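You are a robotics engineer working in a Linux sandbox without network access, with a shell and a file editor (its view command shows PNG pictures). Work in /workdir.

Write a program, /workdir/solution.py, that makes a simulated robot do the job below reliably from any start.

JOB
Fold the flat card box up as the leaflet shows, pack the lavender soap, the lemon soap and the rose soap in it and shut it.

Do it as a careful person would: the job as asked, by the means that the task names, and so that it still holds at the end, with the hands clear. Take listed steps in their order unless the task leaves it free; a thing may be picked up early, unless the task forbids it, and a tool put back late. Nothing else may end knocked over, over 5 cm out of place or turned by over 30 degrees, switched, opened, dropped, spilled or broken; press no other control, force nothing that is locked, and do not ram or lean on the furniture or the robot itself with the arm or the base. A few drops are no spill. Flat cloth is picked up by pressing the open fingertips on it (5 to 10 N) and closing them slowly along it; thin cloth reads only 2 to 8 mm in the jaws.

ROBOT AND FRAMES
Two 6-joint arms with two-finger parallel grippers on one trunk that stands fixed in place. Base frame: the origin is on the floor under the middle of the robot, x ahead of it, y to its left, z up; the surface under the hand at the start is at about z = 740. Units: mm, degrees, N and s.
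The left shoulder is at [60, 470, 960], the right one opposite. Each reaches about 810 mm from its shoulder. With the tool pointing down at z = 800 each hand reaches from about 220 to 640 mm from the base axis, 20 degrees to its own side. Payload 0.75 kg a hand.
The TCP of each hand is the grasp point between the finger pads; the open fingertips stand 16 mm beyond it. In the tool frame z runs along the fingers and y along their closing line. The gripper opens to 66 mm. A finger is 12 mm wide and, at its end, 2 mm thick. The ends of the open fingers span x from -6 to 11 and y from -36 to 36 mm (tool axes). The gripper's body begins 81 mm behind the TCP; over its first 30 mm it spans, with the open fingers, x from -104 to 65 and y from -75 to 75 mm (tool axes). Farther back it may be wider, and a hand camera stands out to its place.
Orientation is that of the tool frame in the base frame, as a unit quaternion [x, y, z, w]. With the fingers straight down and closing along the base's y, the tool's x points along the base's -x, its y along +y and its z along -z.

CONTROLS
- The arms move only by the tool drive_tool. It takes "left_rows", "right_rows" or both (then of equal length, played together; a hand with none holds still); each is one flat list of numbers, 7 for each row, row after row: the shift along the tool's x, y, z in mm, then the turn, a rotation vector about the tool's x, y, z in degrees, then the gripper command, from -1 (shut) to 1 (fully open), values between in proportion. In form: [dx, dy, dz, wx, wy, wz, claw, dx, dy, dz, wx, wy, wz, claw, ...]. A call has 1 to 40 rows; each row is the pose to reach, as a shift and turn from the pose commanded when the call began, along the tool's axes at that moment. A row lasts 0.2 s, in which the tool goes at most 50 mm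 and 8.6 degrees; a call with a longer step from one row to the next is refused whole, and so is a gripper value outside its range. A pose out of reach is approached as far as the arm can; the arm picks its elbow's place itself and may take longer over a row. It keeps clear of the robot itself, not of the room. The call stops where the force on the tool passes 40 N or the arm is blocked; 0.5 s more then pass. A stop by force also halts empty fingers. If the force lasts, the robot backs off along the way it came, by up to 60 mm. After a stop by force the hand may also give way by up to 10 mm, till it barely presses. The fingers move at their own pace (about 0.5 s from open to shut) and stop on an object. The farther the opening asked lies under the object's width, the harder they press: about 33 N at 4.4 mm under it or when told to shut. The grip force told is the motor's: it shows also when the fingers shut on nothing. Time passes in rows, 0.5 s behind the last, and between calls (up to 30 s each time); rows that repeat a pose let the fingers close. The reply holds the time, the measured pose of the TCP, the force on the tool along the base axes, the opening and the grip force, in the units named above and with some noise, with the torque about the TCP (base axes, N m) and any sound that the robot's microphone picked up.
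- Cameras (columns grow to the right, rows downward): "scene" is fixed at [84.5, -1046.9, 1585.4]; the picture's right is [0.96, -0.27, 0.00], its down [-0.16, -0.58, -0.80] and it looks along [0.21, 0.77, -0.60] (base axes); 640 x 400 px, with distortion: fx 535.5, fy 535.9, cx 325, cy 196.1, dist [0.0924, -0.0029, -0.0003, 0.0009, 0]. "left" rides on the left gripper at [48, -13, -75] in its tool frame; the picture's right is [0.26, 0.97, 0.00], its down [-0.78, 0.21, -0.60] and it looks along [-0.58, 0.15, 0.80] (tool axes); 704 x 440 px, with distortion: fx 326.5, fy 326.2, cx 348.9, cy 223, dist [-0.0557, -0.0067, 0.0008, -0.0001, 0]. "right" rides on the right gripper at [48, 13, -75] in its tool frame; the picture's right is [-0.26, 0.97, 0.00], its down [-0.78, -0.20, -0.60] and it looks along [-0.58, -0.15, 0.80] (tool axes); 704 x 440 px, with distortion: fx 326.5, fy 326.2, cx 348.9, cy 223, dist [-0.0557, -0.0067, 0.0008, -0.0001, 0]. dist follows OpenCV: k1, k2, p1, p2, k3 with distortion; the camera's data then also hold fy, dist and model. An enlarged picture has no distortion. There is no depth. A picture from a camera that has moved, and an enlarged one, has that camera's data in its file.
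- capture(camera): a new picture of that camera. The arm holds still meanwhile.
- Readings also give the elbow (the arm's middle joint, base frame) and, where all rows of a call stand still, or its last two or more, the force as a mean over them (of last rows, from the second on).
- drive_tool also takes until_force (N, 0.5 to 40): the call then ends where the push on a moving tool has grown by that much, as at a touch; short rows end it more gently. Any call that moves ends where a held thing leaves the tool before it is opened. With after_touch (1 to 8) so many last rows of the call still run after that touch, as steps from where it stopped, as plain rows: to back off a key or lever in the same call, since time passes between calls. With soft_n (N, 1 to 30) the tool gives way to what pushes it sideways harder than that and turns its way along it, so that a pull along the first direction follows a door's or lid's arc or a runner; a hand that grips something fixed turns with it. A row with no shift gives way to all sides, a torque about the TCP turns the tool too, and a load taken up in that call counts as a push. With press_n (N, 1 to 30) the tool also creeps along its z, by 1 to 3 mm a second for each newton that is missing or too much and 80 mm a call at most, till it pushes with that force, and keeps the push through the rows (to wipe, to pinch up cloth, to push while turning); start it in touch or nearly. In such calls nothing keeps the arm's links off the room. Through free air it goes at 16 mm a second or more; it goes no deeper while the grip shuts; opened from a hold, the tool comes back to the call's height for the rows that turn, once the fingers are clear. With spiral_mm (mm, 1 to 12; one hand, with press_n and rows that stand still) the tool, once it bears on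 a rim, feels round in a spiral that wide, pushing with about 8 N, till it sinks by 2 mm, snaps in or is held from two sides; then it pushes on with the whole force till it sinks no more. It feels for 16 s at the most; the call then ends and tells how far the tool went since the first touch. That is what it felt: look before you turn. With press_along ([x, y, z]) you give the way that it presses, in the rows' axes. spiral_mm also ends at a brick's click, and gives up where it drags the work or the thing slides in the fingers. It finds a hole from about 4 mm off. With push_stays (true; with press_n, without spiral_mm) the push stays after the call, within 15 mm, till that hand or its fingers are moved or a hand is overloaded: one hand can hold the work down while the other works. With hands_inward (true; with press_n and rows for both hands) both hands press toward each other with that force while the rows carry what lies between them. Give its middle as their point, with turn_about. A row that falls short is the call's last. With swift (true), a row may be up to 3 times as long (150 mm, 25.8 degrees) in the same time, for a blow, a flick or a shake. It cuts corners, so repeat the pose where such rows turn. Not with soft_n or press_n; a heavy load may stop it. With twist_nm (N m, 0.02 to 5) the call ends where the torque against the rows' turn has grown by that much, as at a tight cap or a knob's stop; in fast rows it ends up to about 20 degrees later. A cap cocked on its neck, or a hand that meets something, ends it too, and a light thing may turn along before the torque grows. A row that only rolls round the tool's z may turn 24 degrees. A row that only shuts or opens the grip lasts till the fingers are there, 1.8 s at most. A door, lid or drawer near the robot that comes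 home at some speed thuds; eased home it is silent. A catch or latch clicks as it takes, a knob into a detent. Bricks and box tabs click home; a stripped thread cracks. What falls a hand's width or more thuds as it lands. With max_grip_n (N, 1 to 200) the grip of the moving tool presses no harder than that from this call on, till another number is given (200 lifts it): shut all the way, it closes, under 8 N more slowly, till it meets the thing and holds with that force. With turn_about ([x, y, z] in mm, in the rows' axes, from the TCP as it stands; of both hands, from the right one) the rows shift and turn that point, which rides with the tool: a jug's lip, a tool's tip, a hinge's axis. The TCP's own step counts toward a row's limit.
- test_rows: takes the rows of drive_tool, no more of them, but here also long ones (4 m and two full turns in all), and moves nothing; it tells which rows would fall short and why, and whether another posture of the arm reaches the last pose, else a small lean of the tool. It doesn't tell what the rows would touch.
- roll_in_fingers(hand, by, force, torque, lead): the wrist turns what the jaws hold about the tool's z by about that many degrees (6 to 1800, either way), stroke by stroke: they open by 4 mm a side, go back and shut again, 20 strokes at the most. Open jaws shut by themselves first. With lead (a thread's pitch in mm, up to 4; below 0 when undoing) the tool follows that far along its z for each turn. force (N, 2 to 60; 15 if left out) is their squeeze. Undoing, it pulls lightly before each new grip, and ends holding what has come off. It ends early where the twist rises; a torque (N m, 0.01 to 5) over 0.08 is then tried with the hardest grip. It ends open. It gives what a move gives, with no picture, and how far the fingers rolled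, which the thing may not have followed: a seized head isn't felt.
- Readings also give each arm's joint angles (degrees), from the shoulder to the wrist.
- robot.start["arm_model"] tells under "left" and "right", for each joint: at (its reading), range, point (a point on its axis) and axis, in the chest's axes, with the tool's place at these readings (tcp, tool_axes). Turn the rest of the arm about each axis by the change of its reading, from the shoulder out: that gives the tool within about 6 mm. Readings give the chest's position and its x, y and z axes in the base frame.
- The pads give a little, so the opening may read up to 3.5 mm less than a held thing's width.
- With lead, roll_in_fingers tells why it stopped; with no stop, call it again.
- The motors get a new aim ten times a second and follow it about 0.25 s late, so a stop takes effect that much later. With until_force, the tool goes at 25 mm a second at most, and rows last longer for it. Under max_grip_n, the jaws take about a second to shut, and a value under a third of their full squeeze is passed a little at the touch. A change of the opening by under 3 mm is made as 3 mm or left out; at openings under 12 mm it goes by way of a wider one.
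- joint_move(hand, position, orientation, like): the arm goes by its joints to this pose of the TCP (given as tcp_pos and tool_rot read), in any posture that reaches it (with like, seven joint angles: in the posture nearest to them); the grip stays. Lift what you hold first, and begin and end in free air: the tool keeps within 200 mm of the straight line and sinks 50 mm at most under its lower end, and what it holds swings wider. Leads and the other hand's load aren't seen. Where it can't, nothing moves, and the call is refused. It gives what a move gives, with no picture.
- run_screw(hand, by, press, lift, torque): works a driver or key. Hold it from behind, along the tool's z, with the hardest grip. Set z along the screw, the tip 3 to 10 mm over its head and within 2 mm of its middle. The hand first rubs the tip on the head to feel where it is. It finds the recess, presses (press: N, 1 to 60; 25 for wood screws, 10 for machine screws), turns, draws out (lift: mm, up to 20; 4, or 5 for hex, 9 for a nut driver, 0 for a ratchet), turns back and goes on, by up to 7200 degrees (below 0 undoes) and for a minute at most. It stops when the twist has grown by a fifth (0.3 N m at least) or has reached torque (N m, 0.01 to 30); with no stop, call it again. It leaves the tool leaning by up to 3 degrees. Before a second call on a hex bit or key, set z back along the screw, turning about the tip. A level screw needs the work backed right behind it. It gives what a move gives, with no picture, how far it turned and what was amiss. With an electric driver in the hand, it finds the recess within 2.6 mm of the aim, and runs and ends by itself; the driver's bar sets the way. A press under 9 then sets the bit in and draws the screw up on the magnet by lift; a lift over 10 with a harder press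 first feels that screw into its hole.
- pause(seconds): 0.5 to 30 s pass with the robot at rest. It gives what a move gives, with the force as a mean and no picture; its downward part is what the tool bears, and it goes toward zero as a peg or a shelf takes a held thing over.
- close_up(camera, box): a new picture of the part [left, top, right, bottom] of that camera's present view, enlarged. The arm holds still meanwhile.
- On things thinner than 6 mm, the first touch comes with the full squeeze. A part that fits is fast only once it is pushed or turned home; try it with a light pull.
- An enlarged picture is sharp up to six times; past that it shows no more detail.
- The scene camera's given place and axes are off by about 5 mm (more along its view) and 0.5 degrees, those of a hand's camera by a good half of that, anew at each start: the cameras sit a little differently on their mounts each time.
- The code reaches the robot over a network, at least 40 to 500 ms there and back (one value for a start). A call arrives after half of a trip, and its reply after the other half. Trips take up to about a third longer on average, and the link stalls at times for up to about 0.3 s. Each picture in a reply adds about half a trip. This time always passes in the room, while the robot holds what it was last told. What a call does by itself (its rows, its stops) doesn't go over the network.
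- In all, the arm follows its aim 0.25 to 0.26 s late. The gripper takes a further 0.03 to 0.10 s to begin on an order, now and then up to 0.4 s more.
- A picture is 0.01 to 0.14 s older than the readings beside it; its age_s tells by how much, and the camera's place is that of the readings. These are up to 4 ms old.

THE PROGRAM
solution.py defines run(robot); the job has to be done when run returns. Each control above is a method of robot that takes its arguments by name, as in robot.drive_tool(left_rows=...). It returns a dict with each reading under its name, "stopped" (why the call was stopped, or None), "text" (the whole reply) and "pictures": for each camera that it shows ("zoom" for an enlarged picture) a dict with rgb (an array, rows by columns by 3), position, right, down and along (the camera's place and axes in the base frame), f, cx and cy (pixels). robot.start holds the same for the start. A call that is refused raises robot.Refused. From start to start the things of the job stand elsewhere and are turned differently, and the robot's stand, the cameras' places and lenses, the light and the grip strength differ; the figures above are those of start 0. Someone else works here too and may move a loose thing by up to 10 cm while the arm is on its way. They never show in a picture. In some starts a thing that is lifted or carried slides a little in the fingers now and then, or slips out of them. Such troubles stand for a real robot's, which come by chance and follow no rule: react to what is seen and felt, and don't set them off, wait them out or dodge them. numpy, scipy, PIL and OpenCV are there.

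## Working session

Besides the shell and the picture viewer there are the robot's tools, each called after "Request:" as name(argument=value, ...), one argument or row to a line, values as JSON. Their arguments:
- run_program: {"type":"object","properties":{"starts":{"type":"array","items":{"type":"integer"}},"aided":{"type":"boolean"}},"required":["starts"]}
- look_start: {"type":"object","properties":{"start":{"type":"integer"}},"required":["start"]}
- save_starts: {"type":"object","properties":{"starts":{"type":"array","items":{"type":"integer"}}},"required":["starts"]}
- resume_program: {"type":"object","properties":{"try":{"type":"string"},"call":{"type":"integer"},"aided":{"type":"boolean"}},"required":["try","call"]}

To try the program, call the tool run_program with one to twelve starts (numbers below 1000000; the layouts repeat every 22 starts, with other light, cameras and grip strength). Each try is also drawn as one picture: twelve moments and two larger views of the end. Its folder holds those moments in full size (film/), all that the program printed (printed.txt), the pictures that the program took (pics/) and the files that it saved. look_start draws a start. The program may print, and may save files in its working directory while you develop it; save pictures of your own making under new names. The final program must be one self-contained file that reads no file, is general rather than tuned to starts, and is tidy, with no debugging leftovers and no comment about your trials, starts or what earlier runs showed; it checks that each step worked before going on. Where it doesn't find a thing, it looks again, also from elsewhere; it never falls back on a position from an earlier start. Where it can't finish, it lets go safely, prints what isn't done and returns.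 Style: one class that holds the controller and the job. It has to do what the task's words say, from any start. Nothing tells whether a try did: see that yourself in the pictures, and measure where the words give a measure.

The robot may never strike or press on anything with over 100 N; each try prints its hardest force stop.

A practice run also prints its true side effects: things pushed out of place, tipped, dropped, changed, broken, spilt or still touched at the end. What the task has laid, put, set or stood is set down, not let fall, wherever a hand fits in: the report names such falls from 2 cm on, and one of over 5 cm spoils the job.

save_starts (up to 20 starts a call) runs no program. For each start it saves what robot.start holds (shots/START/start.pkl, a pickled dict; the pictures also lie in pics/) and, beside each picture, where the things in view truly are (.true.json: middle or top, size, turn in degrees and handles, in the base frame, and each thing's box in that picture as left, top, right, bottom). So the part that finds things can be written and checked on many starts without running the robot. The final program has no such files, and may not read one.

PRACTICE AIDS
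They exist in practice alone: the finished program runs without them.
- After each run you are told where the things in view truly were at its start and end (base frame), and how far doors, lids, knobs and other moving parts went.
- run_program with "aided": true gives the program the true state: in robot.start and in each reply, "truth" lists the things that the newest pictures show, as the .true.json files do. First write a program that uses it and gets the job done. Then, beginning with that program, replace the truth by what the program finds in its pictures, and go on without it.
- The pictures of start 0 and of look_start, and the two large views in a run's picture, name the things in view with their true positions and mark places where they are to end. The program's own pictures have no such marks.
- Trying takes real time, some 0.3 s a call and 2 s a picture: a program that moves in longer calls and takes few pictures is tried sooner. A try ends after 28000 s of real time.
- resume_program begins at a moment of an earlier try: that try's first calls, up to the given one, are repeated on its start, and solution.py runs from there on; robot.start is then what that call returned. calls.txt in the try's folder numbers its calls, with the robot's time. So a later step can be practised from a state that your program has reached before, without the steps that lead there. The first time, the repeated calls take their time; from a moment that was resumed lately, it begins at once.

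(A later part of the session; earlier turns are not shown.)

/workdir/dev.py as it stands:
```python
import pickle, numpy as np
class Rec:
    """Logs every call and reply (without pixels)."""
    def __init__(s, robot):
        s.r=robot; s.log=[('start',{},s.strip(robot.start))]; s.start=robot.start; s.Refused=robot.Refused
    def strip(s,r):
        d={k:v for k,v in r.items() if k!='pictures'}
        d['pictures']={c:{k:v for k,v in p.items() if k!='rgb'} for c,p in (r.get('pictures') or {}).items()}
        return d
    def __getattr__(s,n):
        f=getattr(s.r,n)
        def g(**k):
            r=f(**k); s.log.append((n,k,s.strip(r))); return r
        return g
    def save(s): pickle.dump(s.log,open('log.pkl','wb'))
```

```bash
cd /workdir; cat src/5_fold.py; cat devrun.py devj.py ex.sh head.txt; ps aux | grep python | head
```

```text
    # ------------------------------------------------------------------ the ways of folding

    def crease(self, name):
        """A panel's hinge in the box's frame."""
        return self.panel_frames(np.eye(4))[PANELS[name].parent] @ LINK[name]

    def round_crease(self, name, along, flip, gap, entry, lean, sway):
        """A maker of keys that put the outer fingertip on the outermost panel of those on a level hinge.

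        A key is given by that panel's slope and the distance from its own hinge. At a flat panel the tool
        is square to the edge and leans by entry; as it rises the tool takes on the given lean and sway."""
        hinge, chain = self.crease(name), CHAINS.get(name, {name: 1})

        def bent(slope):
            elastic = min(slope / sum(chain.values()), ELASTIC)
            angles = {part: elastic * weight for part, weight in chain.items()}
            return {**angles, name: slope - sum(angles.values()) + elastic}

        def key(slope, radius, push=0., fold=0., speed=60., tracked=False, panel=None, tip=0.):
            share = np.clip((slope - 28) / 70, 0, 1)
            frame = self.panel_frames(np.eye(4), **bent(slope))[list(chain)[-1]]
            orientation = hinge @ rx(share * sway) @ pointing(180, entry + share * (lean - entry), flip)
            finger = np.sign(orientation[:3, 1] @ hinge[:3, 0])
            return Key(tip_at(apply(frame, [radius, along, -CARD / 2]), orientation, gap, finger), gap,
                       frame[:3, :3] @ [-push, 0, fold], speed, bent(slope if panel is None else panel),
                       frame[:3, 2] if tracked else None, tip=tip)
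        return key

    def wall_options(self, name, top, rest, push, fold, tip=0.):
        """Ways to raise a wall by the far edge of its outermost panel, up to a slope.

        The fingertip has to get under a flat panel's edge. Either the other hand tips the box by a wall
        for that, or the panel is first lifted by friction till its crease sets a little."""
        chain, options = CHAINS.get(name, [name]), []
        now, length = sum(self.angles[part] for part in chain), sum(LENGTH[part] for part in chain)
        pace, slack, depth = 14 + length / 7, 950 / length, 6 + length / 27
        edge = INNER_EDGE if name == 'front wall' else LENGTH[list(chain)[-1]]
        reach = EXTENT[NAMES.index(list(chain)[-1]), 1, 1] - 13
        for (lean, sway), along, flip, gap in product(((6, 0), (6, 20), (6, -20), (28, 0), (24, 20), (24, -20)),
                                                      (0, -reach, reach, -22, 22), (90, -90), (40., 62.)[bool(tip):]):
            key = self.round_crease(name, along, flip, gap, 18 if tip else 6, lean, sway)
            against = [key(0, edge + 6, 0, -3, 30), key(0, edge, push / 4, -4, 20), key(0, edge, push, -5, 20),
                       key(0, edge, push, -1, 20), key(6, edge, push, fold * .4, pace)]
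            if tip and now < 45:
                above = key(now + 4 * slack, edge + 20, panel=now)
                keys = [above, above._replace(tip=tip), key(slack / 4, edge + 14, tip=tip),
                        key(slack / 4, edge, speed=25., tip=tip), key(slack / 4, edge, push, speed=25., tip=tip),
                        key(slack, edge, push, fold / 2, pace, tip=tip / 2)]
            else:
                keys = [key(now + slack / 2, edge + 40, panel=now), key(max(now - slack, 4), edge + 12, panel=now)]
                if now < 5:
                    keys += [*against, *(key(26 * k, edge, push, fold * more, pace, k == 1) for k, more in
                                         ((.5, .7), (.75, .9), (1, 1), (.65, .3), (.3, -.2))),
                             key(8, edge + 10, speed=30.)]
                keys += against if now < 45 else [key(now - slack, edge - 4, panel=now)]
            if now < 45:
                keys += [key(14, edge - depth / 8, push, fold * .7, pace, True),
                         key(34, edge - depth / 4, push * .9, fold, pace, True),
                         key(54, edge - depth / 2, push * .65, fold, pace, True)]
            keys += [key(slope, edge - depth, 0, fold, 2 * pace, True) for slope in (*np.linspace(max(now, 76), top, 4), top)]
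            keys += [key(top, edge - depth, 0, fold, 0), *(key(slope, edge - depth) for slope in np.linspace(top, rest, 4)[1:]),
                     key(rest - slack, edge - depth, panel=rest), key(rest - slack, edge + 40, panel=rest)]
            line = apply(self.crease(name), [(x, along * .8, 0) for x in range(-150, -40, 20)])[:, :2]
            options.append((keys, None if tip else [tuple(spot) for spot in line.round()]))
        return options

    def twist_options(self, name, top, rest, spot, headings, holds=None):
        """Ways to pinch a panel at a spot and to turn it with the wrist.

        The tool comes from one of the headings in the panel's plane, on the side that lies higher.
        top and rest give the hinges' angles at the end of the fold and once the card has sprung back.
        The open jaws may start with a skew, which shortens the wrist's turn."""
        upper = np.sign(self.crease(name)[2, 1] + .1)
        now, options = {part: self.angles[part] for part in top}, []

        def stages(a, b, count):
            return [{part: a[part] + t * (b[part] - a[part]) for part in a} for t in np.linspace(0, 1, count)]

        for skew, head, flip in product((0, 18, 34), headings, (90, -90)):
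            grip = tip_at([spot[0], upper * spot[1], 0], rz(upper * head) @ ry(-90) @ rz(flip))

            def key(angles, gap=0., back=0., speed=60.):
                return Key(self.panel_frames(np.eye(4), **angles)[name] @ grip @ shift(0, 0, -back), gap,
                           np.zeros(3), speed, angles)

            wide, first = 34 + skew / 3 if name in EARS else 50, {**now, name: now[name] + skew}
            askew = shift(*(apply(key(now).pose, TIP) - apply(key(first).pose, TIP)))
            keys = [Key(askew @ key(first, back=back).pose, wide, angles=now) for back in (40, 0)]
            keys += [key(first), key(first)._replace(grip=SINGLE), *map(key, stages(first, top, 9)[1:-1]),
                     key(top)._replace(grip=SINGLE), key(top, speed=0), *map(key, stages(top, rest, 4)[1:]),
                     key(rest, wide - 12), key(rest, wide - 12, 40)]
            options.append((keys, holds))
        return options

    def roll_options(self):
        """Ways to roll the wall top and the inner wall over with the leading finger, and to pinch them home."""
        hinge, options, chain = self.crease('front wall'), [], CHAINS['front wall']
        for along, flip, sway in product((0, -40, 40), (90, -90), (0, -20, 20, -35, 35)):
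            orientation = hinge @ rx(sway) @ pointing(180, 0, flip)
            inner = -np.sign(orientation[:3, 1] @ hinge[:3, 0])

            def rolling(angles, radius, fold=0., pull=0., off=0., gap=46.):
                frame = self.panel_frames(np.eye(4), **dict(zip(chain, angles)))['inner wall']
                return Key(tip_at(apply(frame, [radius, along, -CARD / 2 - off]), orientation, gap, inner), gap,
                           frame[:3, :3] @ [pull, 0, fold], 40., dict(zip(chain, angles)),
                           frame[:3, 2] if fold > 4 else None)

            def straddling(gap, height, press=0., speed=25.):
                return Key(tip_at(apply(hinge, [-3.5 - gap / 2 - max(0, gap - 20) / 2.4, along, height]), orientation,
                                  gap, inner), gap, -press * UP, speed, dict.fromkeys(chain, 90))

            now = [self.angles[name] for name in chain]
            keys = [rolling(now, 70, off=45), rolling(now, 36, off=57), rolling((70, 8, 6), 18, 2, off=18),
                    rolling((90, 10, 8), 15, 4, off=5), rolling((90, 40, 12), 17, 8), rolling((87, 70, 13), 17, 9, -2),
                    rolling((85, 94, 14), 17, 10, -2), rolling((88, 92, 22), 30, 7, 3, gap=42.),
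                    rolling((88, 90, 45), 36, 6, 4, gap=40.), straddling(38, 12, 7), straddling(38, 2, 9),
                    straddling(36, 5), straddling(20, 5), straddling(0, 5), straddling(0, 5, speed=0),
                    straddling(0, 5)._replace(grip=DOUBLE), straddling(20, 5, speed=20.), straddling(20, 80, speed=60.)]
            options.append((keys, FLOOR_SPOTS))
        return options

    def seat_options(self, along):
        """Ways to pinch the rolled front wall lightly and to wipe down along it, so that its tabs click home."""
        hinge, options = self.crease('front wall'), []
        for sway, flip in product((0, -15, 15, -30, 30), (90, -90)):
            def key(height, gap=0., press=0., squeeze=200., speed=20., grip=None):
                return Key(tip_at(apply(hinge, [-3.5, along, height]), hinge @ rx(sway) @ pointing(180, 0, flip)),
                           gap, -press * UP, speed, squeeze=squeeze, grip=grip)

            options.append(([key(80, 30, speed=60.), key(12, 30, speed=60.), key(12), key(12, grip=DOUBLE),
                             key(12, 0, 0, 10, grip=DOUBLE), key(12, 0, 8, 10, grip=DOUBLE), key(11, 0, 14, 10, grip=DOUBLE),
                             key(10, 0, 18, 10, grip=DOUBLE), key(10, 0, 0, 10), key(10, 20), key(80, 20, speed=60.)],
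                            FLOOR_SPOTS))
        return options

    def lid_options(self):
        """Ways to swing the lid over with the shut fingers behind it, and to press it down."""
        hinge, first, options = self.crease('back wall'), self.angles['back wall'], []
        now = first + self.angles['lid']
        for sway, along, flip in product((0, 20, -20, 35, -35), (0, 30, -30), (90, -90)):
            def bent(slope):
                wall = min(90, first + .77 * (slope - now))
                return {'back wall': wall, 'lid': slope - wall}

            def key(slope, radius, lean=45., fold=0., push=0., panel=None):
                frame = self.panel_frames(np.eye(4), **bent(slope))['lid']
                return Key(tip_at(apply(frame, [radius, along, -CARD / 2]), hinge @ rx(sway) @ pointing(180, lean, flip)),
                           0, frame[:3, :3] @ [-push, 0, fold], 50. if slope <= 120 else 30., bent(panel or slope),
                           frame[:3, 2] if fold else None, held=slope <= 104)

            under = max(now - 9, 2.5)
            keys = [key(now + 4, 235, panel=now), key(under, 205, panel=now), key(under, 174, panel=now),
                    key(now + 4, 171, push=2), key(now + 16, 170, fold=1, push=2),
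                    key(max(now + 24, 48), 168, fold=1.4, push=1.5),
                    *(key(slope, radius, 45, fold, 1) for slope, radius, fold in
                      ((70, 166, 1.5), (88, 158, 2), (104, 145, 2), (120, 130, 2))),
                    *(key(slope, 122, lean, fold) for slope, lean, fold in
                      ((132, 42, 1.6), (144, 38, 1.6), (155, 34, 1.6), (163, 30, 1.6), (171, 30, 2), (176, 30, 2.2),
                       (179.5, 30, 2.4), (179.5, 30, 2.4)))]
            keys += [keys[-1]._replace(speed=0), key(175, 122, 30, panel=180), key(150, 122, 30, panel=180)]
            options.append((keys, None))
        return options
"""Whole job with reports and a checkpoint after each step."""
import os
os.environ['OMP_NUM_THREADS']=os.environ['OPENBLAS_NUM_THREADS']='1'
from devj import *
cv2.setNumThreads(1)
SH={'side+':'s+','side-':'s-','front ear+':'fe+','front ear-':'fe-','back ear+':'be+','back ear-':'be-','front wall':'fw','wall top':'wt','inner wall':'iw','back wall':'bw','lid':'lid','wing+':'w+','wing-':'w-','flap':'flap'}
class Run(Dev):
    done=0; tries=3; until=99
    def report(s,tag=''):
        import sys
        so=sys.stdout; sys.stdout=open('/dev/null','w'); t=s.zoom((0,20,30),620); sys.stdout=so
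        b=t.get('',{}); 
        if b: print(' T%s'%tag,b.get('centre'),round((b.get('yaw',0)+360)%360-180,1),'tilt',b.get('tilt'),' '.join('%s %.0f'%(SH[k],s.true[v]) for k,v in TRUE.items() if abs(s.true.get(v,0))>.9))
        print(' M%s'%tag,s.pose(),' '.join('%s %.0f'%(SH[k],v) for k,v in s.angles.items() if abs(v)>.9),'t',s.reply['time_s'],'call',s.n())
        if s.done>=14: print('  soaps',{k.split()[0]:(v['centre'],v['yaw'],v.get('tilt')) for k,v in t.items() if k.endswith('soap')})
    def perform(s,p):
        print(' ',[SH[h] for h in p.hinges],'m %.0f'%p.margin,p.hand,'hold',apply(p.hold,TIP).round(),'tilt %.0f'%np.degrees(np.arccos(-p.hold[2,2])),'k',apply(p.keys[3].pose,TIP).round(),'q',s.ik(p.hand,s.box@p.keys[len(p.keys)//2].pose).round(),'call',s.n())
        try: return Dev.perform(s,p)
        finally: print()
    def note_fit(s,fits): print('   fit',[int(f[2]) for f in fits],{SH[k]:round(v) for k,v in max(fits,key=lambda f:f[2])[1].items()},to_vector(inv(s.box)@max(fits,key=lambda f:f[2])[0])[[0,1,5]])
    def calibrate(s,a,t=()):
        e=Dev.calibrate(s,a,t); print('  cal',e); return e
    def withdraw(s):
        s.report('!'); Dev.withdraw(s)
    def see_soap(s,v,name):
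        r=Dev.see_soap(s,v,name); print('   see',name,np.r_[s.soaps[name][:3,3],heading(s.soaps[name][:3,0])] if r else None); return r
    def set_down(s,h,p): print('   set down',h,apply(inv(s.box)@p,TIP),'tilt %.0f'%np.degrees(np.arccos(-p[2,2])),'gap',s.reply[h+'_opening']); Dev.set_down(s,h,p)
    def do_job(s):
        t0=time.time()
        for name,step in s.steps()[s.done:s.until]:
            print('>>',s.done,name,'real %.0f cpu %.0f'%(time.time()-t0,time.process_time()),flush=True)
            if not s.attempt(step,s.tries): print('FAILED',name); break
            s.report(); 
            if s.done==0: s.savemap(); print('  soaps',{k:np.r_[v[:2,3],heading(v[:3,0])] for k,v in s.soaps.items()},s.offset)
            s.done+=1; so=s.check(str(s.done))
        else: print('DONE')
        with suppress(Trouble): s.withdraw()
def go(robot,ck=None,job=None,**k):
    robot=Rec(robot); t0=time.time()
    if ck: j=Run.restore(robot,ck)
    else: j=Run(robot); j.scene0={k:v for k,v in robot.start['pictures']['scene'].items() if k!='rgb'}
    j.__dict__.pop('tries',None); j.__dict__.pop('until',None); j.__dict__.update(k)
    try: (job or Run.do_job)(j)
    except Exception: print(traceback.format_exc()[-900:])
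    finally: robot.save(); print('end t',j.reply['time_s'],'real',round(time.time()-t0))
from sol import *
import sol, pickle, time, traceback
from dev import Rec
np.set_printoptions(precision=1,suppress=True,linewidth=200)
def short(k): return ''.join(w[0] for w in k.split())
TRUE={'side+':'left side','side-':'right side','front ear+':'left front ear','front ear-':'right front ear','back ear+':'left back ear','back ear-':'right back ear','front wall':'front wall','wall top':'wall top','inner wall':'inner wall','back wall':'back wall','lid':'lid','wing+':'left lid wing','wing-':'right lid wing','flap':'lid flap'}
class Dev(BoxPacker):
    squint=np.eye(4)
    calls=0
    def n(s): return s.calls+len(s.robot.log)-1
    def check(s,name):
        d={k:v for k,v in s.__dict__.items() if k not in('robot','reply')}; d['calls']=s.n(); pickle.dump(d,open(f'{name}.pkl','wb')); print('checkpoint',name,'call',s.n(),'t',s.reply['time_s'])
    @classmethod
    def restore(c,robot,f):
        s=c.__new__(c); s.__dict__.update(pickle.load(open('/workdir/runs/'+f+'.pkl','rb'))); s.robot=robot; s.reply=robot.start; [s.__dict__.setdefault(k,{}) for k in('soaps','packed')]; s.__dict__.setdefault('pinching',dict.fromkeys(HANDS,False)); s.__dict__.setdefault('unsure',set()); s.scene0=s.__dict__.get('scene0'); [s.__dict__.setdefault(k,v) for k,v in dict(looker='left',load=None,again=0,squint=np.eye(4)).items()]; return s
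    def show(s,r,tag=''):
        t={x['name'].replace('flat card box','').strip():x for x in r.get('truth',[])}; b=t.get('',{})
        s.true={k:v['now'] for k,v in t.items() if 'now' in v}
        if t: print('  truth',tag,b.get('centre'),b.get('yaw'),b.get('tilt'),{short(k):round(v) for k,v in s.true.items() if abs(v)>.9})
        return t
    def zoom(s,p=(0,0,30),w=450,tag=''):
        cam=s.scene0; C=s.camera_pose(cam); P=apply(s.box,p); u=s.project(s.lens(cam),C,P); r=w/2/apply(inv(C),P)[2]*cam['f']; u=np.clip(u,[r,r*.62],[640-r,400-r*.62])
        return s.show(s.robot.close_up(camera='scene',box=[int(u[0]-r),int(u[1]-r*.62),int(u[0]+r),int(u[1]+r*.62)]),tag)
    def adopt(s):
        for k,v in TRUE.items():
            if v in s.true: s.angles[k]=s.true[v]
    def pose(s): return np.r_[s.box[:3,3],heading(s.box[:3,0])]
    def tip(s,h,tip=TIP): return apply(inv(s.box)@s.tool(h),tip)
    def read(s,r):
        BoxPacker.read(s,r)
        odd=[k for k in r if not k.startswith(('left_','right_','chest','time','text','pictures','stopped','truth','arm_model')) and 'allow a turn' not in k and 'stops so far' not in k]
        if r['stopped'] or odd: print('  !',r['time_s'],r['stopped'],{k:r[k] for k in odd})
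    def savemap(s):
        im=np.zeros(MAP.shape[:2]+(3,),np.uint8); im[s.room>0]=(90,160,90); im[s.tall<0]=255; im[s.footprint(s.box)]=(130,180,220); cv2.imwrite('map.png',cv2.resize(im[::-1,::-1],None,fx=2,fy=2,interpolation=0))
def session(robot,f,ck=None):
    robot=Rec(robot); t0=time.time()
    if ck: j=Dev.restore(robot,ck)
    else: j=Dev(robot); j.scene0={k:v for k,v in robot.start['pictures']['scene'].items() if k!='rgb'}
    try: f(j)
    except Exception: print(traceback.format_exc()[-700:])
    finally: robot.save(); print('end t',j.reply['time_s'],'real',round(time.time()-t0))
def note(s,hand,key,extra):
    d=apply(inv(s.box)@s.tool(hand),TIP)-apply(key.pose,TIP)
    print('   ',{k[:7]:round(v) for k,v in key.angles.items()},'err',d,'extra %.1f'%extra,'F',np.array(s.reply[hand+'_contact_force'])@s.box[:3,:3],'hold',apply(inv(s.box)@s.tool(OTHER[hand]),TIP))
    if getattr(s,'watch',None) and key.angles and int(list(key.angles.values())[0]) in s.watch[2]: s.zoom(*s.watch[:2])
Dev.note=note
def upright(j,h,x,y):
    p=apply(j.box,[x,y,CARD]); return inv(j.box)@tip_at(p,pointing(heading(p-SHOULDER[h]),0,0))
def descr(j,p):
    print('plan',round(p.margin,1),p.hand,'hold',apply(p.hold,TIP),'tilt %.0f'%np.degrees(np.arccos(-p.hold[2,2])),'q',j.ik(p.hand,j.box@p.keys[len(p.keys)//2].pose),j.ik(OTHER[p.hand],j.box@p.hold))
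def why(j,box,keys,moving):
    poses,gaps,forces=(np.array(c) for c in list(zip(*keys))[:3]); still={n:f for n,f in j.panel_frames(box).items() if n not in moving}
    for h in HANDS:
        q=j.ik(h,box@poses); c=q+j.yielding(h,q,forces@box[:3,:3].T); I=lambda a:np.nan_to_num(a,nan=-99).round().astype(int)
        print(h,'ease',I(j.ease(q)),'\n  robot',I(np.minimum(j.off_robot(h,q),j.off_robot(h,c))),'\n  env',I(j.clearance(h,q,gaps,None,6)),'\n  panels',I(j.clearance(h,q,gaps,still,6)),q[4])
def near_zoom(s,hand,P,w=90):
    lens,size=s.optics[hand]; u=s.project(lens,s.tool(hand)@s.mount[hand],P); u=np.clip(u,[w,w*.62],[size[0]-w,size[1]-w*.62])
    return s.show(s.robot.close_up(camera=hand,box=[int(u[0]-w),int(u[1]-w*.62),int(u[0]+w),int(u[1]+w*.62)]))
Dev.near_zoom=near_zoom
def ang(s,name):
    r=s.robot.close_up(camera='scene',box=s.zbox(apply(s.panel_frames()[name],[20,0,0]),260))
    t={x['name'].replace('flat card box','').strip():x for x in r.get('truth',[])}; return t.get(TRUE[name],{}).get('now'),t.get('',{}).get('tilt')
def zbox(s,P,w):
    cam=s.scene0; C=s.camera_pose(cam); u=s.project(s.lens(cam),C,P); r=w/2/apply(inv(C),P)[2]*cam['f']; u=np.clip(u,[r,r*.62],[640-r,400-r*.62]); return [int(u[0]-r),int(u[1]-r*.62),int(u[0]+r),int(u[1]+r*.62)]
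Dev.ang=ang; Dev.zbox=zbox
def truth(s,tag='',p=(0,0,30),w=520):
    t=s.zoom(p,w,tag); print('   model',s.pose(),{short(k)+k[-1]:round(v) for k,v in s.angles.items() if abs(v)>.9},'t',s.reply['time_s']); return t
Dev.truth=truth

def brief(s,hand,key,extra):
    if key.track is None: return
    d=apply(inv(s.box)@s.tool(hand),TIP)-apply(key.pose,TIP)
    print(' %d:%.0f/%.0f/%.0f'%(list(key.angles.values())[-1],-d@key.track,extra,np.linalg.norm(s.reply[hand+'_contact_force'])),end='')
Dev.brief=brief; Dev.full=note; Dev.note=brief
_carry,_slide=Dev.carry,Dev.slide
def carry(s,h,g,goal): print('carry',h,goal[:2,3],heading(goal[:3,0])); _carry(s,h,g,goal)
def slide(s,h,g,goal): print('slide',h,goal[:2,3]); _slide(s,h,g,goal); print(' slid to',s.pose())
Dev.carry,Dev.slide=carry,slide
_drag=Dev.drag
def drag(s,h,hold,w,f): r=_drag(s,h,hold,w,f); print('drag',h,w,'->',r,'tilt %.0f'%np.degrees(np.arccos(-hold[2,2]))); return r
Dev.drag=drag
def soaps(s,p=(60,150,30),w=700):
    import sys
    so=sys.stdout; sys.stdout=open('/dev/null','w'); t=s.zoom(p,w); sys.stdout=so
    print('   true',{k.split()[0]:(v['centre'],v['yaw'],v.get('tilt')) for k,v in t.items() if 'soap' in k},'\n   seen',{k:np.r_[v[:3,3],heading(v[:3,0])] for k,v in {**s.soaps,**{k:s.box@v for k,v in s.packed.items()}}.items()},'t',s.reply['time_s'])
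Dev.soaps_truth=soaps
def quiet_truth(s,p=(0,60,40),w=400):
    import sys
    so=sys.stdout; sys.stdout=open('/dev/null','w'); s.zoom(p,w); sys.stdout=so; return s.true
def tr(s,names,**k):
    t=quiet_truth(s,**k); return [t.get(TRUE[n]) for n in names]
Dev.tr=tr
def verbose(names,p=(0,60,40),w=400):
    def nt(s,hand,key,extra):
        d=apply(inv(s.box)@s.tool(hand),TIP)-apply(key.pose,TIP)
        print('   ',[round(v) for k,v in key.angles.items()],'err',d,'ex %.1f'%extra,'F %.0f'%np.linalg.norm(s.reply[hand+'_contact_force']),'gap',s.reply[hand+'_opening'],s.tr(names,p=p,w=w))
    Dev.note=nt
#!/bin/bash
# ex.sh CK "args": solution.py resumes from a checkpoint
cd /workdir; (cat head.txt; echo "def run(robot): go(robot,'$1',$2)") > solution.py; grep "checkpoint ${1#*/} " runs/${1%/*}/printed.txt
import sys; sys.path.insert(0,'/workdir')
from devrun import *
_sp=BoxPacker.spare_arm
def sp(s,h,w,b):
    r=_sp(s,h,w,b); a=np.linalg.norm(to_vector(inv(w.pose)@r.pose)[3:]); f=np.linalg.norm(r.force)/(np.linalg.norm(w.force)+1e-9)
    if a>0.01 or 0<f<.99: print('[%.1f %.2f]'%(a,f),end='')
    return r
Dev.spare_arm=sp
agent    11464  0.0  0.0   7696  3288 ?        S    20:11   0:00 timeout 1500 python3 dry2.py (139,142,138,143,149,122,132,133,134,135,140,145,146) (1,)
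agent    11652  0.0  0.0   4320  2668 ?        S    20:14   0:00 grep python
```

```bash
cd /workdir; cat v/dry_a.txt | cut -c1-260 | tail -9; for d in runs/070_start*; do echo $d; grep -a -E "^drag|   see|set down" $d/printed.txt | cut -c1-110 | tr '\n' ';' | sed 's/  */ /g' | cut -c1-700; echo; done
```

```text
139/1 cpu 40: s+R10 (r 355,-220,-34) s-L4 fe+R7 be+R7 (r 385,-240,-45) be-R8 (r 310,-180,-22) fe-L10 fwL10 iwL10 seatL10 (l 325,-80,3) bwR10 w+R10 (l 340,-60,15) w-R10 flapR10 lav8 lem8 ros6 lidR9 
142/1 cpu 67: s+R10 (r 355,-180,-32) s-L9 fe+R8 fe-L9 be+R7 (r 385,-220,-44) be-R10 (r 295,-140,-7) fwL10 iwL9 seatL10 (l 340,-80,5) bwR10 w+R10 (l 340,-80,16) w-R10 flapR10 lav8 lem8 ros6 (l 340,-80,4) lidR10 
138/1 cpu 41: s+R10 (r 355,-220,-45) s-L4 (r 340,-220,-9) fe+R10 fe-R10 be+R10 (r 325,-160,15) be-R10 fwL10 (l 340,-120,16) iwL10 seatL10 bwR10 w-R10 (l 325,-100,4) w+R10 flapR10 lav8 lem8 ros6 lidR10 
143/1 cpu 41: s+R10 (r 355,-180,-33) s-L9 fe+R7 fe-L8 be+R7 (r 385,-200,-33) be-R10 (r 340,-160,-20) fwL10 iwL7 seatL10 (l 355,-80,-8) bwR10 w+R10 (l 370,-80,3) w-R10 flapR10 lav8 lem6 [drag l 120] ros5 lidR10 
149/1 cpu 68: s+R10 (r 355,-180,-45) s-L6 (l 340,-180,-9) fe+R10 fe-R10 be+R10 (r 400,-220,-33) be-R10 (r 340,-180,-20) fwL10 iwL7 seatL10 (l 340,-80,4) bwR10 w+R7 (l 340,-80,15) w-R10 flapR10 lav8 lem8 ros6 lidR6 
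122/1 cpu 43: s+R10 (r 355,-180,-34) s-L9 fe+R7 fe-L7 be+R6 (r 400,-220,-33) be-R10 (r 340,-180,-21) fwL10 iwL7 seatL10 (l 355,-100,-9) bwR10 w+R10 (l 370,-100,3) w-R10 flapR10 lav8 lem6 [drag l 150] ros5 lidR10 
132/1 cpu 44: s+R10 (l 385,-60,-12) s-L8 fe-L10 be+R10 be-R10 (l 355,-20,0) fe+L10 fwL9 iwL10 seatL10 bwR10 w+R10 (l 355,-20,-11) w-R10 flapR10 lav6 lem11 ros5 lidR10 
133/1 cpu 30: s+R10 (r 355,-100,-33) s-L10 fe+R8 fe-R8 be+R7 (l 355,-80,4) be-R10 fwL10 iwL10 seatL10 bwR10 w-R7 (l 340,-60,4) w+R10 flapR10 lav11 lem9 [drag l 120] ros5 lidR10 
runs/070_start132
 see lavender [235.6 270.9 772.5 99.2]; see lavender [237.6 272.5 772.5 98.4]; set down left [-35. -39. 11.2] tilt 7 gap 46.7; see lavender [327.8 -64.5 764. 100.8]; see lemon [317.2 278.8 772.5 94.8]; see lemon [317.2 280. 772.5 94.8]; set down left [ 35. -39. 9.5] tilt 14 gap 45.2; see lemon [393. -52.9 764. 101.6]; see rose [395.8 288.3 772.5 100.4]; see rose [395.7 290.4 772.5 100. ]; set down left [ 0. 40. 9.5] tilt 0 gap 45.2; see rose None; see rose [349.9 17.8 764. 10.8];

runs/070_start133
 see lavender [495.7 176.5 773.5 51.6]; see lavender [496.5 175.8 773.5 51.2]; set down left [-35. -39. 9.5] tilt 14 gap 45.2; see lavender [327.8 -75.4 765. 89.2]; see lemon [557.4 122. 773.5 46.4]; see lemon [556.4 122.9 773.5 45.2]; set down left [ 35. -39. 11.2] tilt 16 gap 46.8; see lemon [396.6 -77. 765. 89.2]; see rose None; see rose [617. 69.9 773.5 52.4];drag left [-95.1 73.2 0. ] -> [-93.4 73.2 -0. ] tilt 30; see rose None; see rose [524.1 142.7 773.5 52. ]; see rose [524.1 142.1 773.5 51.2]; set down left [ 0. 40. 9.5] tilt 0 gap 45.4; see rose [370. 9.6 765. -2. ];

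runs/070_start134
 see lavender [512. 190.6 775.2 46. ]; see lavender [512.8 191.2 775.2 45.2]; set down left [-35. -39. 9.5] tilt 14 gap 45.2; see lavender [341.6 -84.7 766.7 101.2]; see lemon [566. 134.4 775.2 41.2]; see lemon [564.8 134. 775.2 40. ]; set down left [ 35. -39. 9.5] tilt 25 gap 45.4; see lemon [416.3 -78.1 766.7 101.6]; see rose [620.4 75.5 775.2 47.2];drag left [-88. 81.5 0. ] -> [-88.8 79.7 -0. ] tilt 30; see rose [531.8 155. 775.2 47.6]; see rose [531.5 156.9 775.2 47.2]; set down left [ 0. 40. 9.5] tilt 0 gap 45.1; see rose [360.1 -2.7 766.7 13.2];

runs/070_start135
 see lavender [244.4 306.1 772.7 99.6]; see lavender [245.3 308.4 772.7 98.4]; set down left [ 35. -39. 11.2] tilt 16 gap 46.4; see lavender [399. -50.3 764.2 106.4]; see lemon [325.4 316.4 772.7 94.4]; see lemon [326.6 314.5 772.7 93.6]; set down left [-35. -39. 9.5] tilt 14 gap 45.2; see lemon [327.8 -65.9 764.2 105.2]; see rose [405.1 324.1 772.7 99.6]; see rose [404.3 323.7 772.7 97.6]; set down left [ 0. 40. 9.5] tilt 0 gap 45.2; see rose [344.1 17.5 764.2 13.6];

runs/070_start138

runs/070_start139

runs/070_start140
 see lavender [522.5 177.6 772.8 51.2]; see lavender [524.8 179.7 772.8 50.4]; set down left [-35. -39. 9.5] tilt 25 gap 45.2; see lavender [ 307. -135.4 764.3 77.6]; see lemon [582.3 123.6 772.8 46. ];drag left [-64.7 62.5 0. ] -> [-65.7 62.6 0. ] tilt 12; see lemon [516.5 186.3 772.8 44.8]; see lemon [517.4 189.4 772.8 44.4]; set down left [ 35. -39. 12.7] tilt 36 gap 48.0; see lemon [ 375.7 -153.5 764.3 78. ]; see rose [643. 68. 772.8 50.8];drag left [-116.2 94.8 0. ] -> [-124.1 100. -0. ] tilt 48; see rose [628.8 78.6 772.8 50. ];drag left [-103.4 86.8 0. ] -> [-102.3 85.9 0. ] tilt 30; see rose [527.2 166.3 772.8 51.6]; see rose [525.7 166.5 772.8 50. ]; set down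 left [-0. 40. 9.5] tilt

runs/070_start142
 see lavender [422.9 106.3 773.5 54.4]; see lavender [425.3 109.5 773.5 57.2]; set down left [-35. -39. 9.5] tilt 25 gap 45.2; see lavender [ 310.5 -114.6 765. 78. ]; see lemon [486.4 58. 773.5 50.8]; see lemon [486.4 56.7 773.5 49.6]; set down right [ 35. -39. 9.5] tilt 25 gap 45.1; see lemon [ 380.5 -126.7 765. 80. ]; see rose [551.7 9.9 773.5 56. ]; see rose [549.2 7.8 773.5 56.4]; set down right [-0. 40. 11.3] tilt 26 gap 36.0; see rose [551.3 10.1 773.5 56.4]; see rose [551.4 10.1 773.5 58.4]; set down right [-0. 40. 11.3] tilt 26 gap 46.8; see rose [363.2 -43.3 765. 168. ];

runs/070_start143
 see lavender [443.4 115.9 772.7 52.8]; see lavender [444.9 118.6 772.7 52.4]; set down left [ 35. -39. 9.5] tilt 25 gap 45.1; see lavender [ 401.4 -105.3 764.2 106. ]; see lemon [503.5 64.2 772.7 48.4]; see lemon [502.2 63.7 772.7 47.6]; set down left [-35. -39. 11.2] tilt 16 gap 46.4; see lemon [ 333.2 -109.7 764.2 106.8]; see rose [566.7 13.3 772.7 53.2];drag left [-96.1 71.9 0. ] -> [-95.4 71.1 0. ] tilt 30; see rose [467.8 82.7 772.7 52.8]; see rose [468.1 85. 772.7 53.2]; set down left [ 0. 40. 9.5] tilt 0 gap 45.1; see rose [343.3 -22.3 764.2 16.4];

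runs/070_start145
 see lavender [556.2 102.9 773.6 122.4]; see lavender [557.3 102.7 773.6 122.8]; set down left [-35. -39. 9.5] tilt 14 gap 45.2; see lavender [340.7 -55.6 765.1 82. ]; see lemon [627. 142.4 773.6 117.6]; see lemon [628.8 138.9 773.6 117.6]; set down left [ 35. -39. 9.5] tilt 25 gap 45.2; see lemon [409.5 -63.3 765.1 81.6]; see rose [697.1 181.2 773.6 124.8]; see rose [696.2 182.9 773.6 124. ]; set down left [ 0. 40. 11.3] tilt 35 gap 46.5; see rose [391.1 15.7 765.1 170. ];

runs/070_start146
 see lavender [223.8 260.7 772.3 95.2];drag left [89.6 8.2 -0. ] -> [88.8 6.8 -0. ] tilt 0; see lavender [312.4 265.4 772.3 94.4]; see lemon [359.1 267.7 772.3 100. ]; see rose [405.2 265.8 772.3 97.6];

runs/070_start149
```

```bash
cd /workdir; ./lg.sh 070_start143 15 16 | cut -c1-250 | tail -30; cat ed.py build.sh lg.sh
```

```text
>> 15 shut the lid real 1881 cpu 56
  ['bw', 'lid'] m 5 right hold [ 0. 93. 20.] tilt 0 k [ -30. -271.  135.] q [ 22.  10. 109.  50.  66. -18.] call 364
   fit [57, 54, 12] {} [ 1.8  1.9 -1.9]
 7:-2/-1/6 9:-0/-1/4 12:-1/-1/5 16:0/-1/8 19:2/-0/8 30:0/-0/8 42:-1/-1/9 54:-0/-1/9 65:-0/-2/9 73:-0/-2/8
 86:20/8/30  ! 1042.4 stopped in row 4 (right hand): the force on the tool passed its limit at 43 N (the readings are from after the stop); the commanded pose is now the 
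Trouble: stopped in row 4 (right hand): the force on the tool passed its limit at 43 N (the readings are from after the stop); the commanded pose is now the measured one
 T! [360.0, -58.0, 741.0] 14.0 tilt 0 s+ 91 s- 90 fe+ 90 fe- 90 fw 90 wt 95 iw 85 lid 78 w+ 89 w- 90 flap 92
 M! [356.  -59.  740.7  14.5] s+ 92 s- 92 fe+ 90 fe- 90 be+ 90 be- 90 fw 90 wt 90 iw 90 bw 90 lid 86 w+ 90 w- 90 flap 76 t 1042.4 call 389
  soaps {'lavender': ([404.0, -103.0, 754.0], -75.0, 0), 'lemon': ([337.0, -105.0, 754.0], 105.0, 0), 'rose': ([351.0, -20.0, 754.0], 14.0, 0)}
   fit [82, 43, 76, 76] {'bw': 96, 'lid': 73} [  0.5 -11.9  -1.5]
Trouble: there is no place for the box where the hands can work on it
 T! [360.0, -58.0, 741.0] 14.0 tilt 0 s+ 91 s- 90 be+ 89 be- 89 wt 95 bw 86 lid 82 w+ 89 w- 90 flap 88
 M! [359.5 -70.4 740.7  13. ] s+ 92 s- 92 fe+ 90 fe- 90 be+ 90 be- 90 fw 90 wt 90 iw 90 bw 96 lid 73 w+ 90 w- 90 flap 76 t 1056.3 call 396
  soaps {'lavender': ([404.0, -103.0, 754.0], -75.0, 0), 'lemon': ([337.0, -106.0, 754.0], 105.0, 0), 'rose': ([351.0, -21.0, 754.0], 14.0, 0)}
   fit [146, 109, 146, 144] {'bw': 90, 'lid': 79} [ 3.   4.  -0.1]
Trouble: there is no place for the box where the hands can work on it
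FAILED shut the lid
 T! [360.0, -58.0, 741.0] 14.0 tilt 0 s+ 91 s- 90 fe- 90 be+ 89 be- 89 wt 95 bw 86 lid 82 w+ 89 w- 90 flap 88
 M! [361.4 -65.8 740.7  12.9] s+ 92 s- 92 fe+ 90 fe- 90 be+ 90 be- 90 fw 90 wt 90 iw 90 bw 90 lid 79 w+ 90 w- 90 flap 76 t 1086.1 call 400
  soaps {'lavender': ([404.0, -103.0, 754.0], -75.0, 0), 'lemon': ([337.0, -106.0, 754.0], 105.0, 0), 'rose': ([351.0, -21.0, 754.0], 14.0, 0)}
end t 1110.5 real 2106
import glob
def sub(*pairs):
    """sub([file,] old,new,...): each old must occur once in src/*.py (or in the file); failures are reported and skipped."""
    files=sorted(glob.glob('/workdir/src/*.py'))
    if len(pairs)%2: files=[pairs[0]] if not pairs[0].startswith('src/') else files; pairs=pairs[1:]
    for a,b in zip(pairs[::2],pairs[1::2]):
        hit=[(f,open(f).read()) for f in files]; n=sum(s.count(a) for f,s in hit)
        if n!=1: print('FAILED',n,repr(a[:90])); continue
        for f,s in hit:
            if a in s: open(f,'w').write(s.replace(a,b))
#!/bin/bash
cd /workdir; cat src/*.py > sol.py; python3 -c "import sol"
#!/bin/bash
# lg.sh run [from-step [to-step]]
sed 's/np.int64(\([0-9]*\))/\1/g' /workdir/runs/$1/printed.txt | awk -v a="${2:-0}" -v b="${3:-99}" '/^>> /{s=$2} s>=a&&s<=b' | grep -v '^checkpoint\|^$' | cut -c1-${W:-170}
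```

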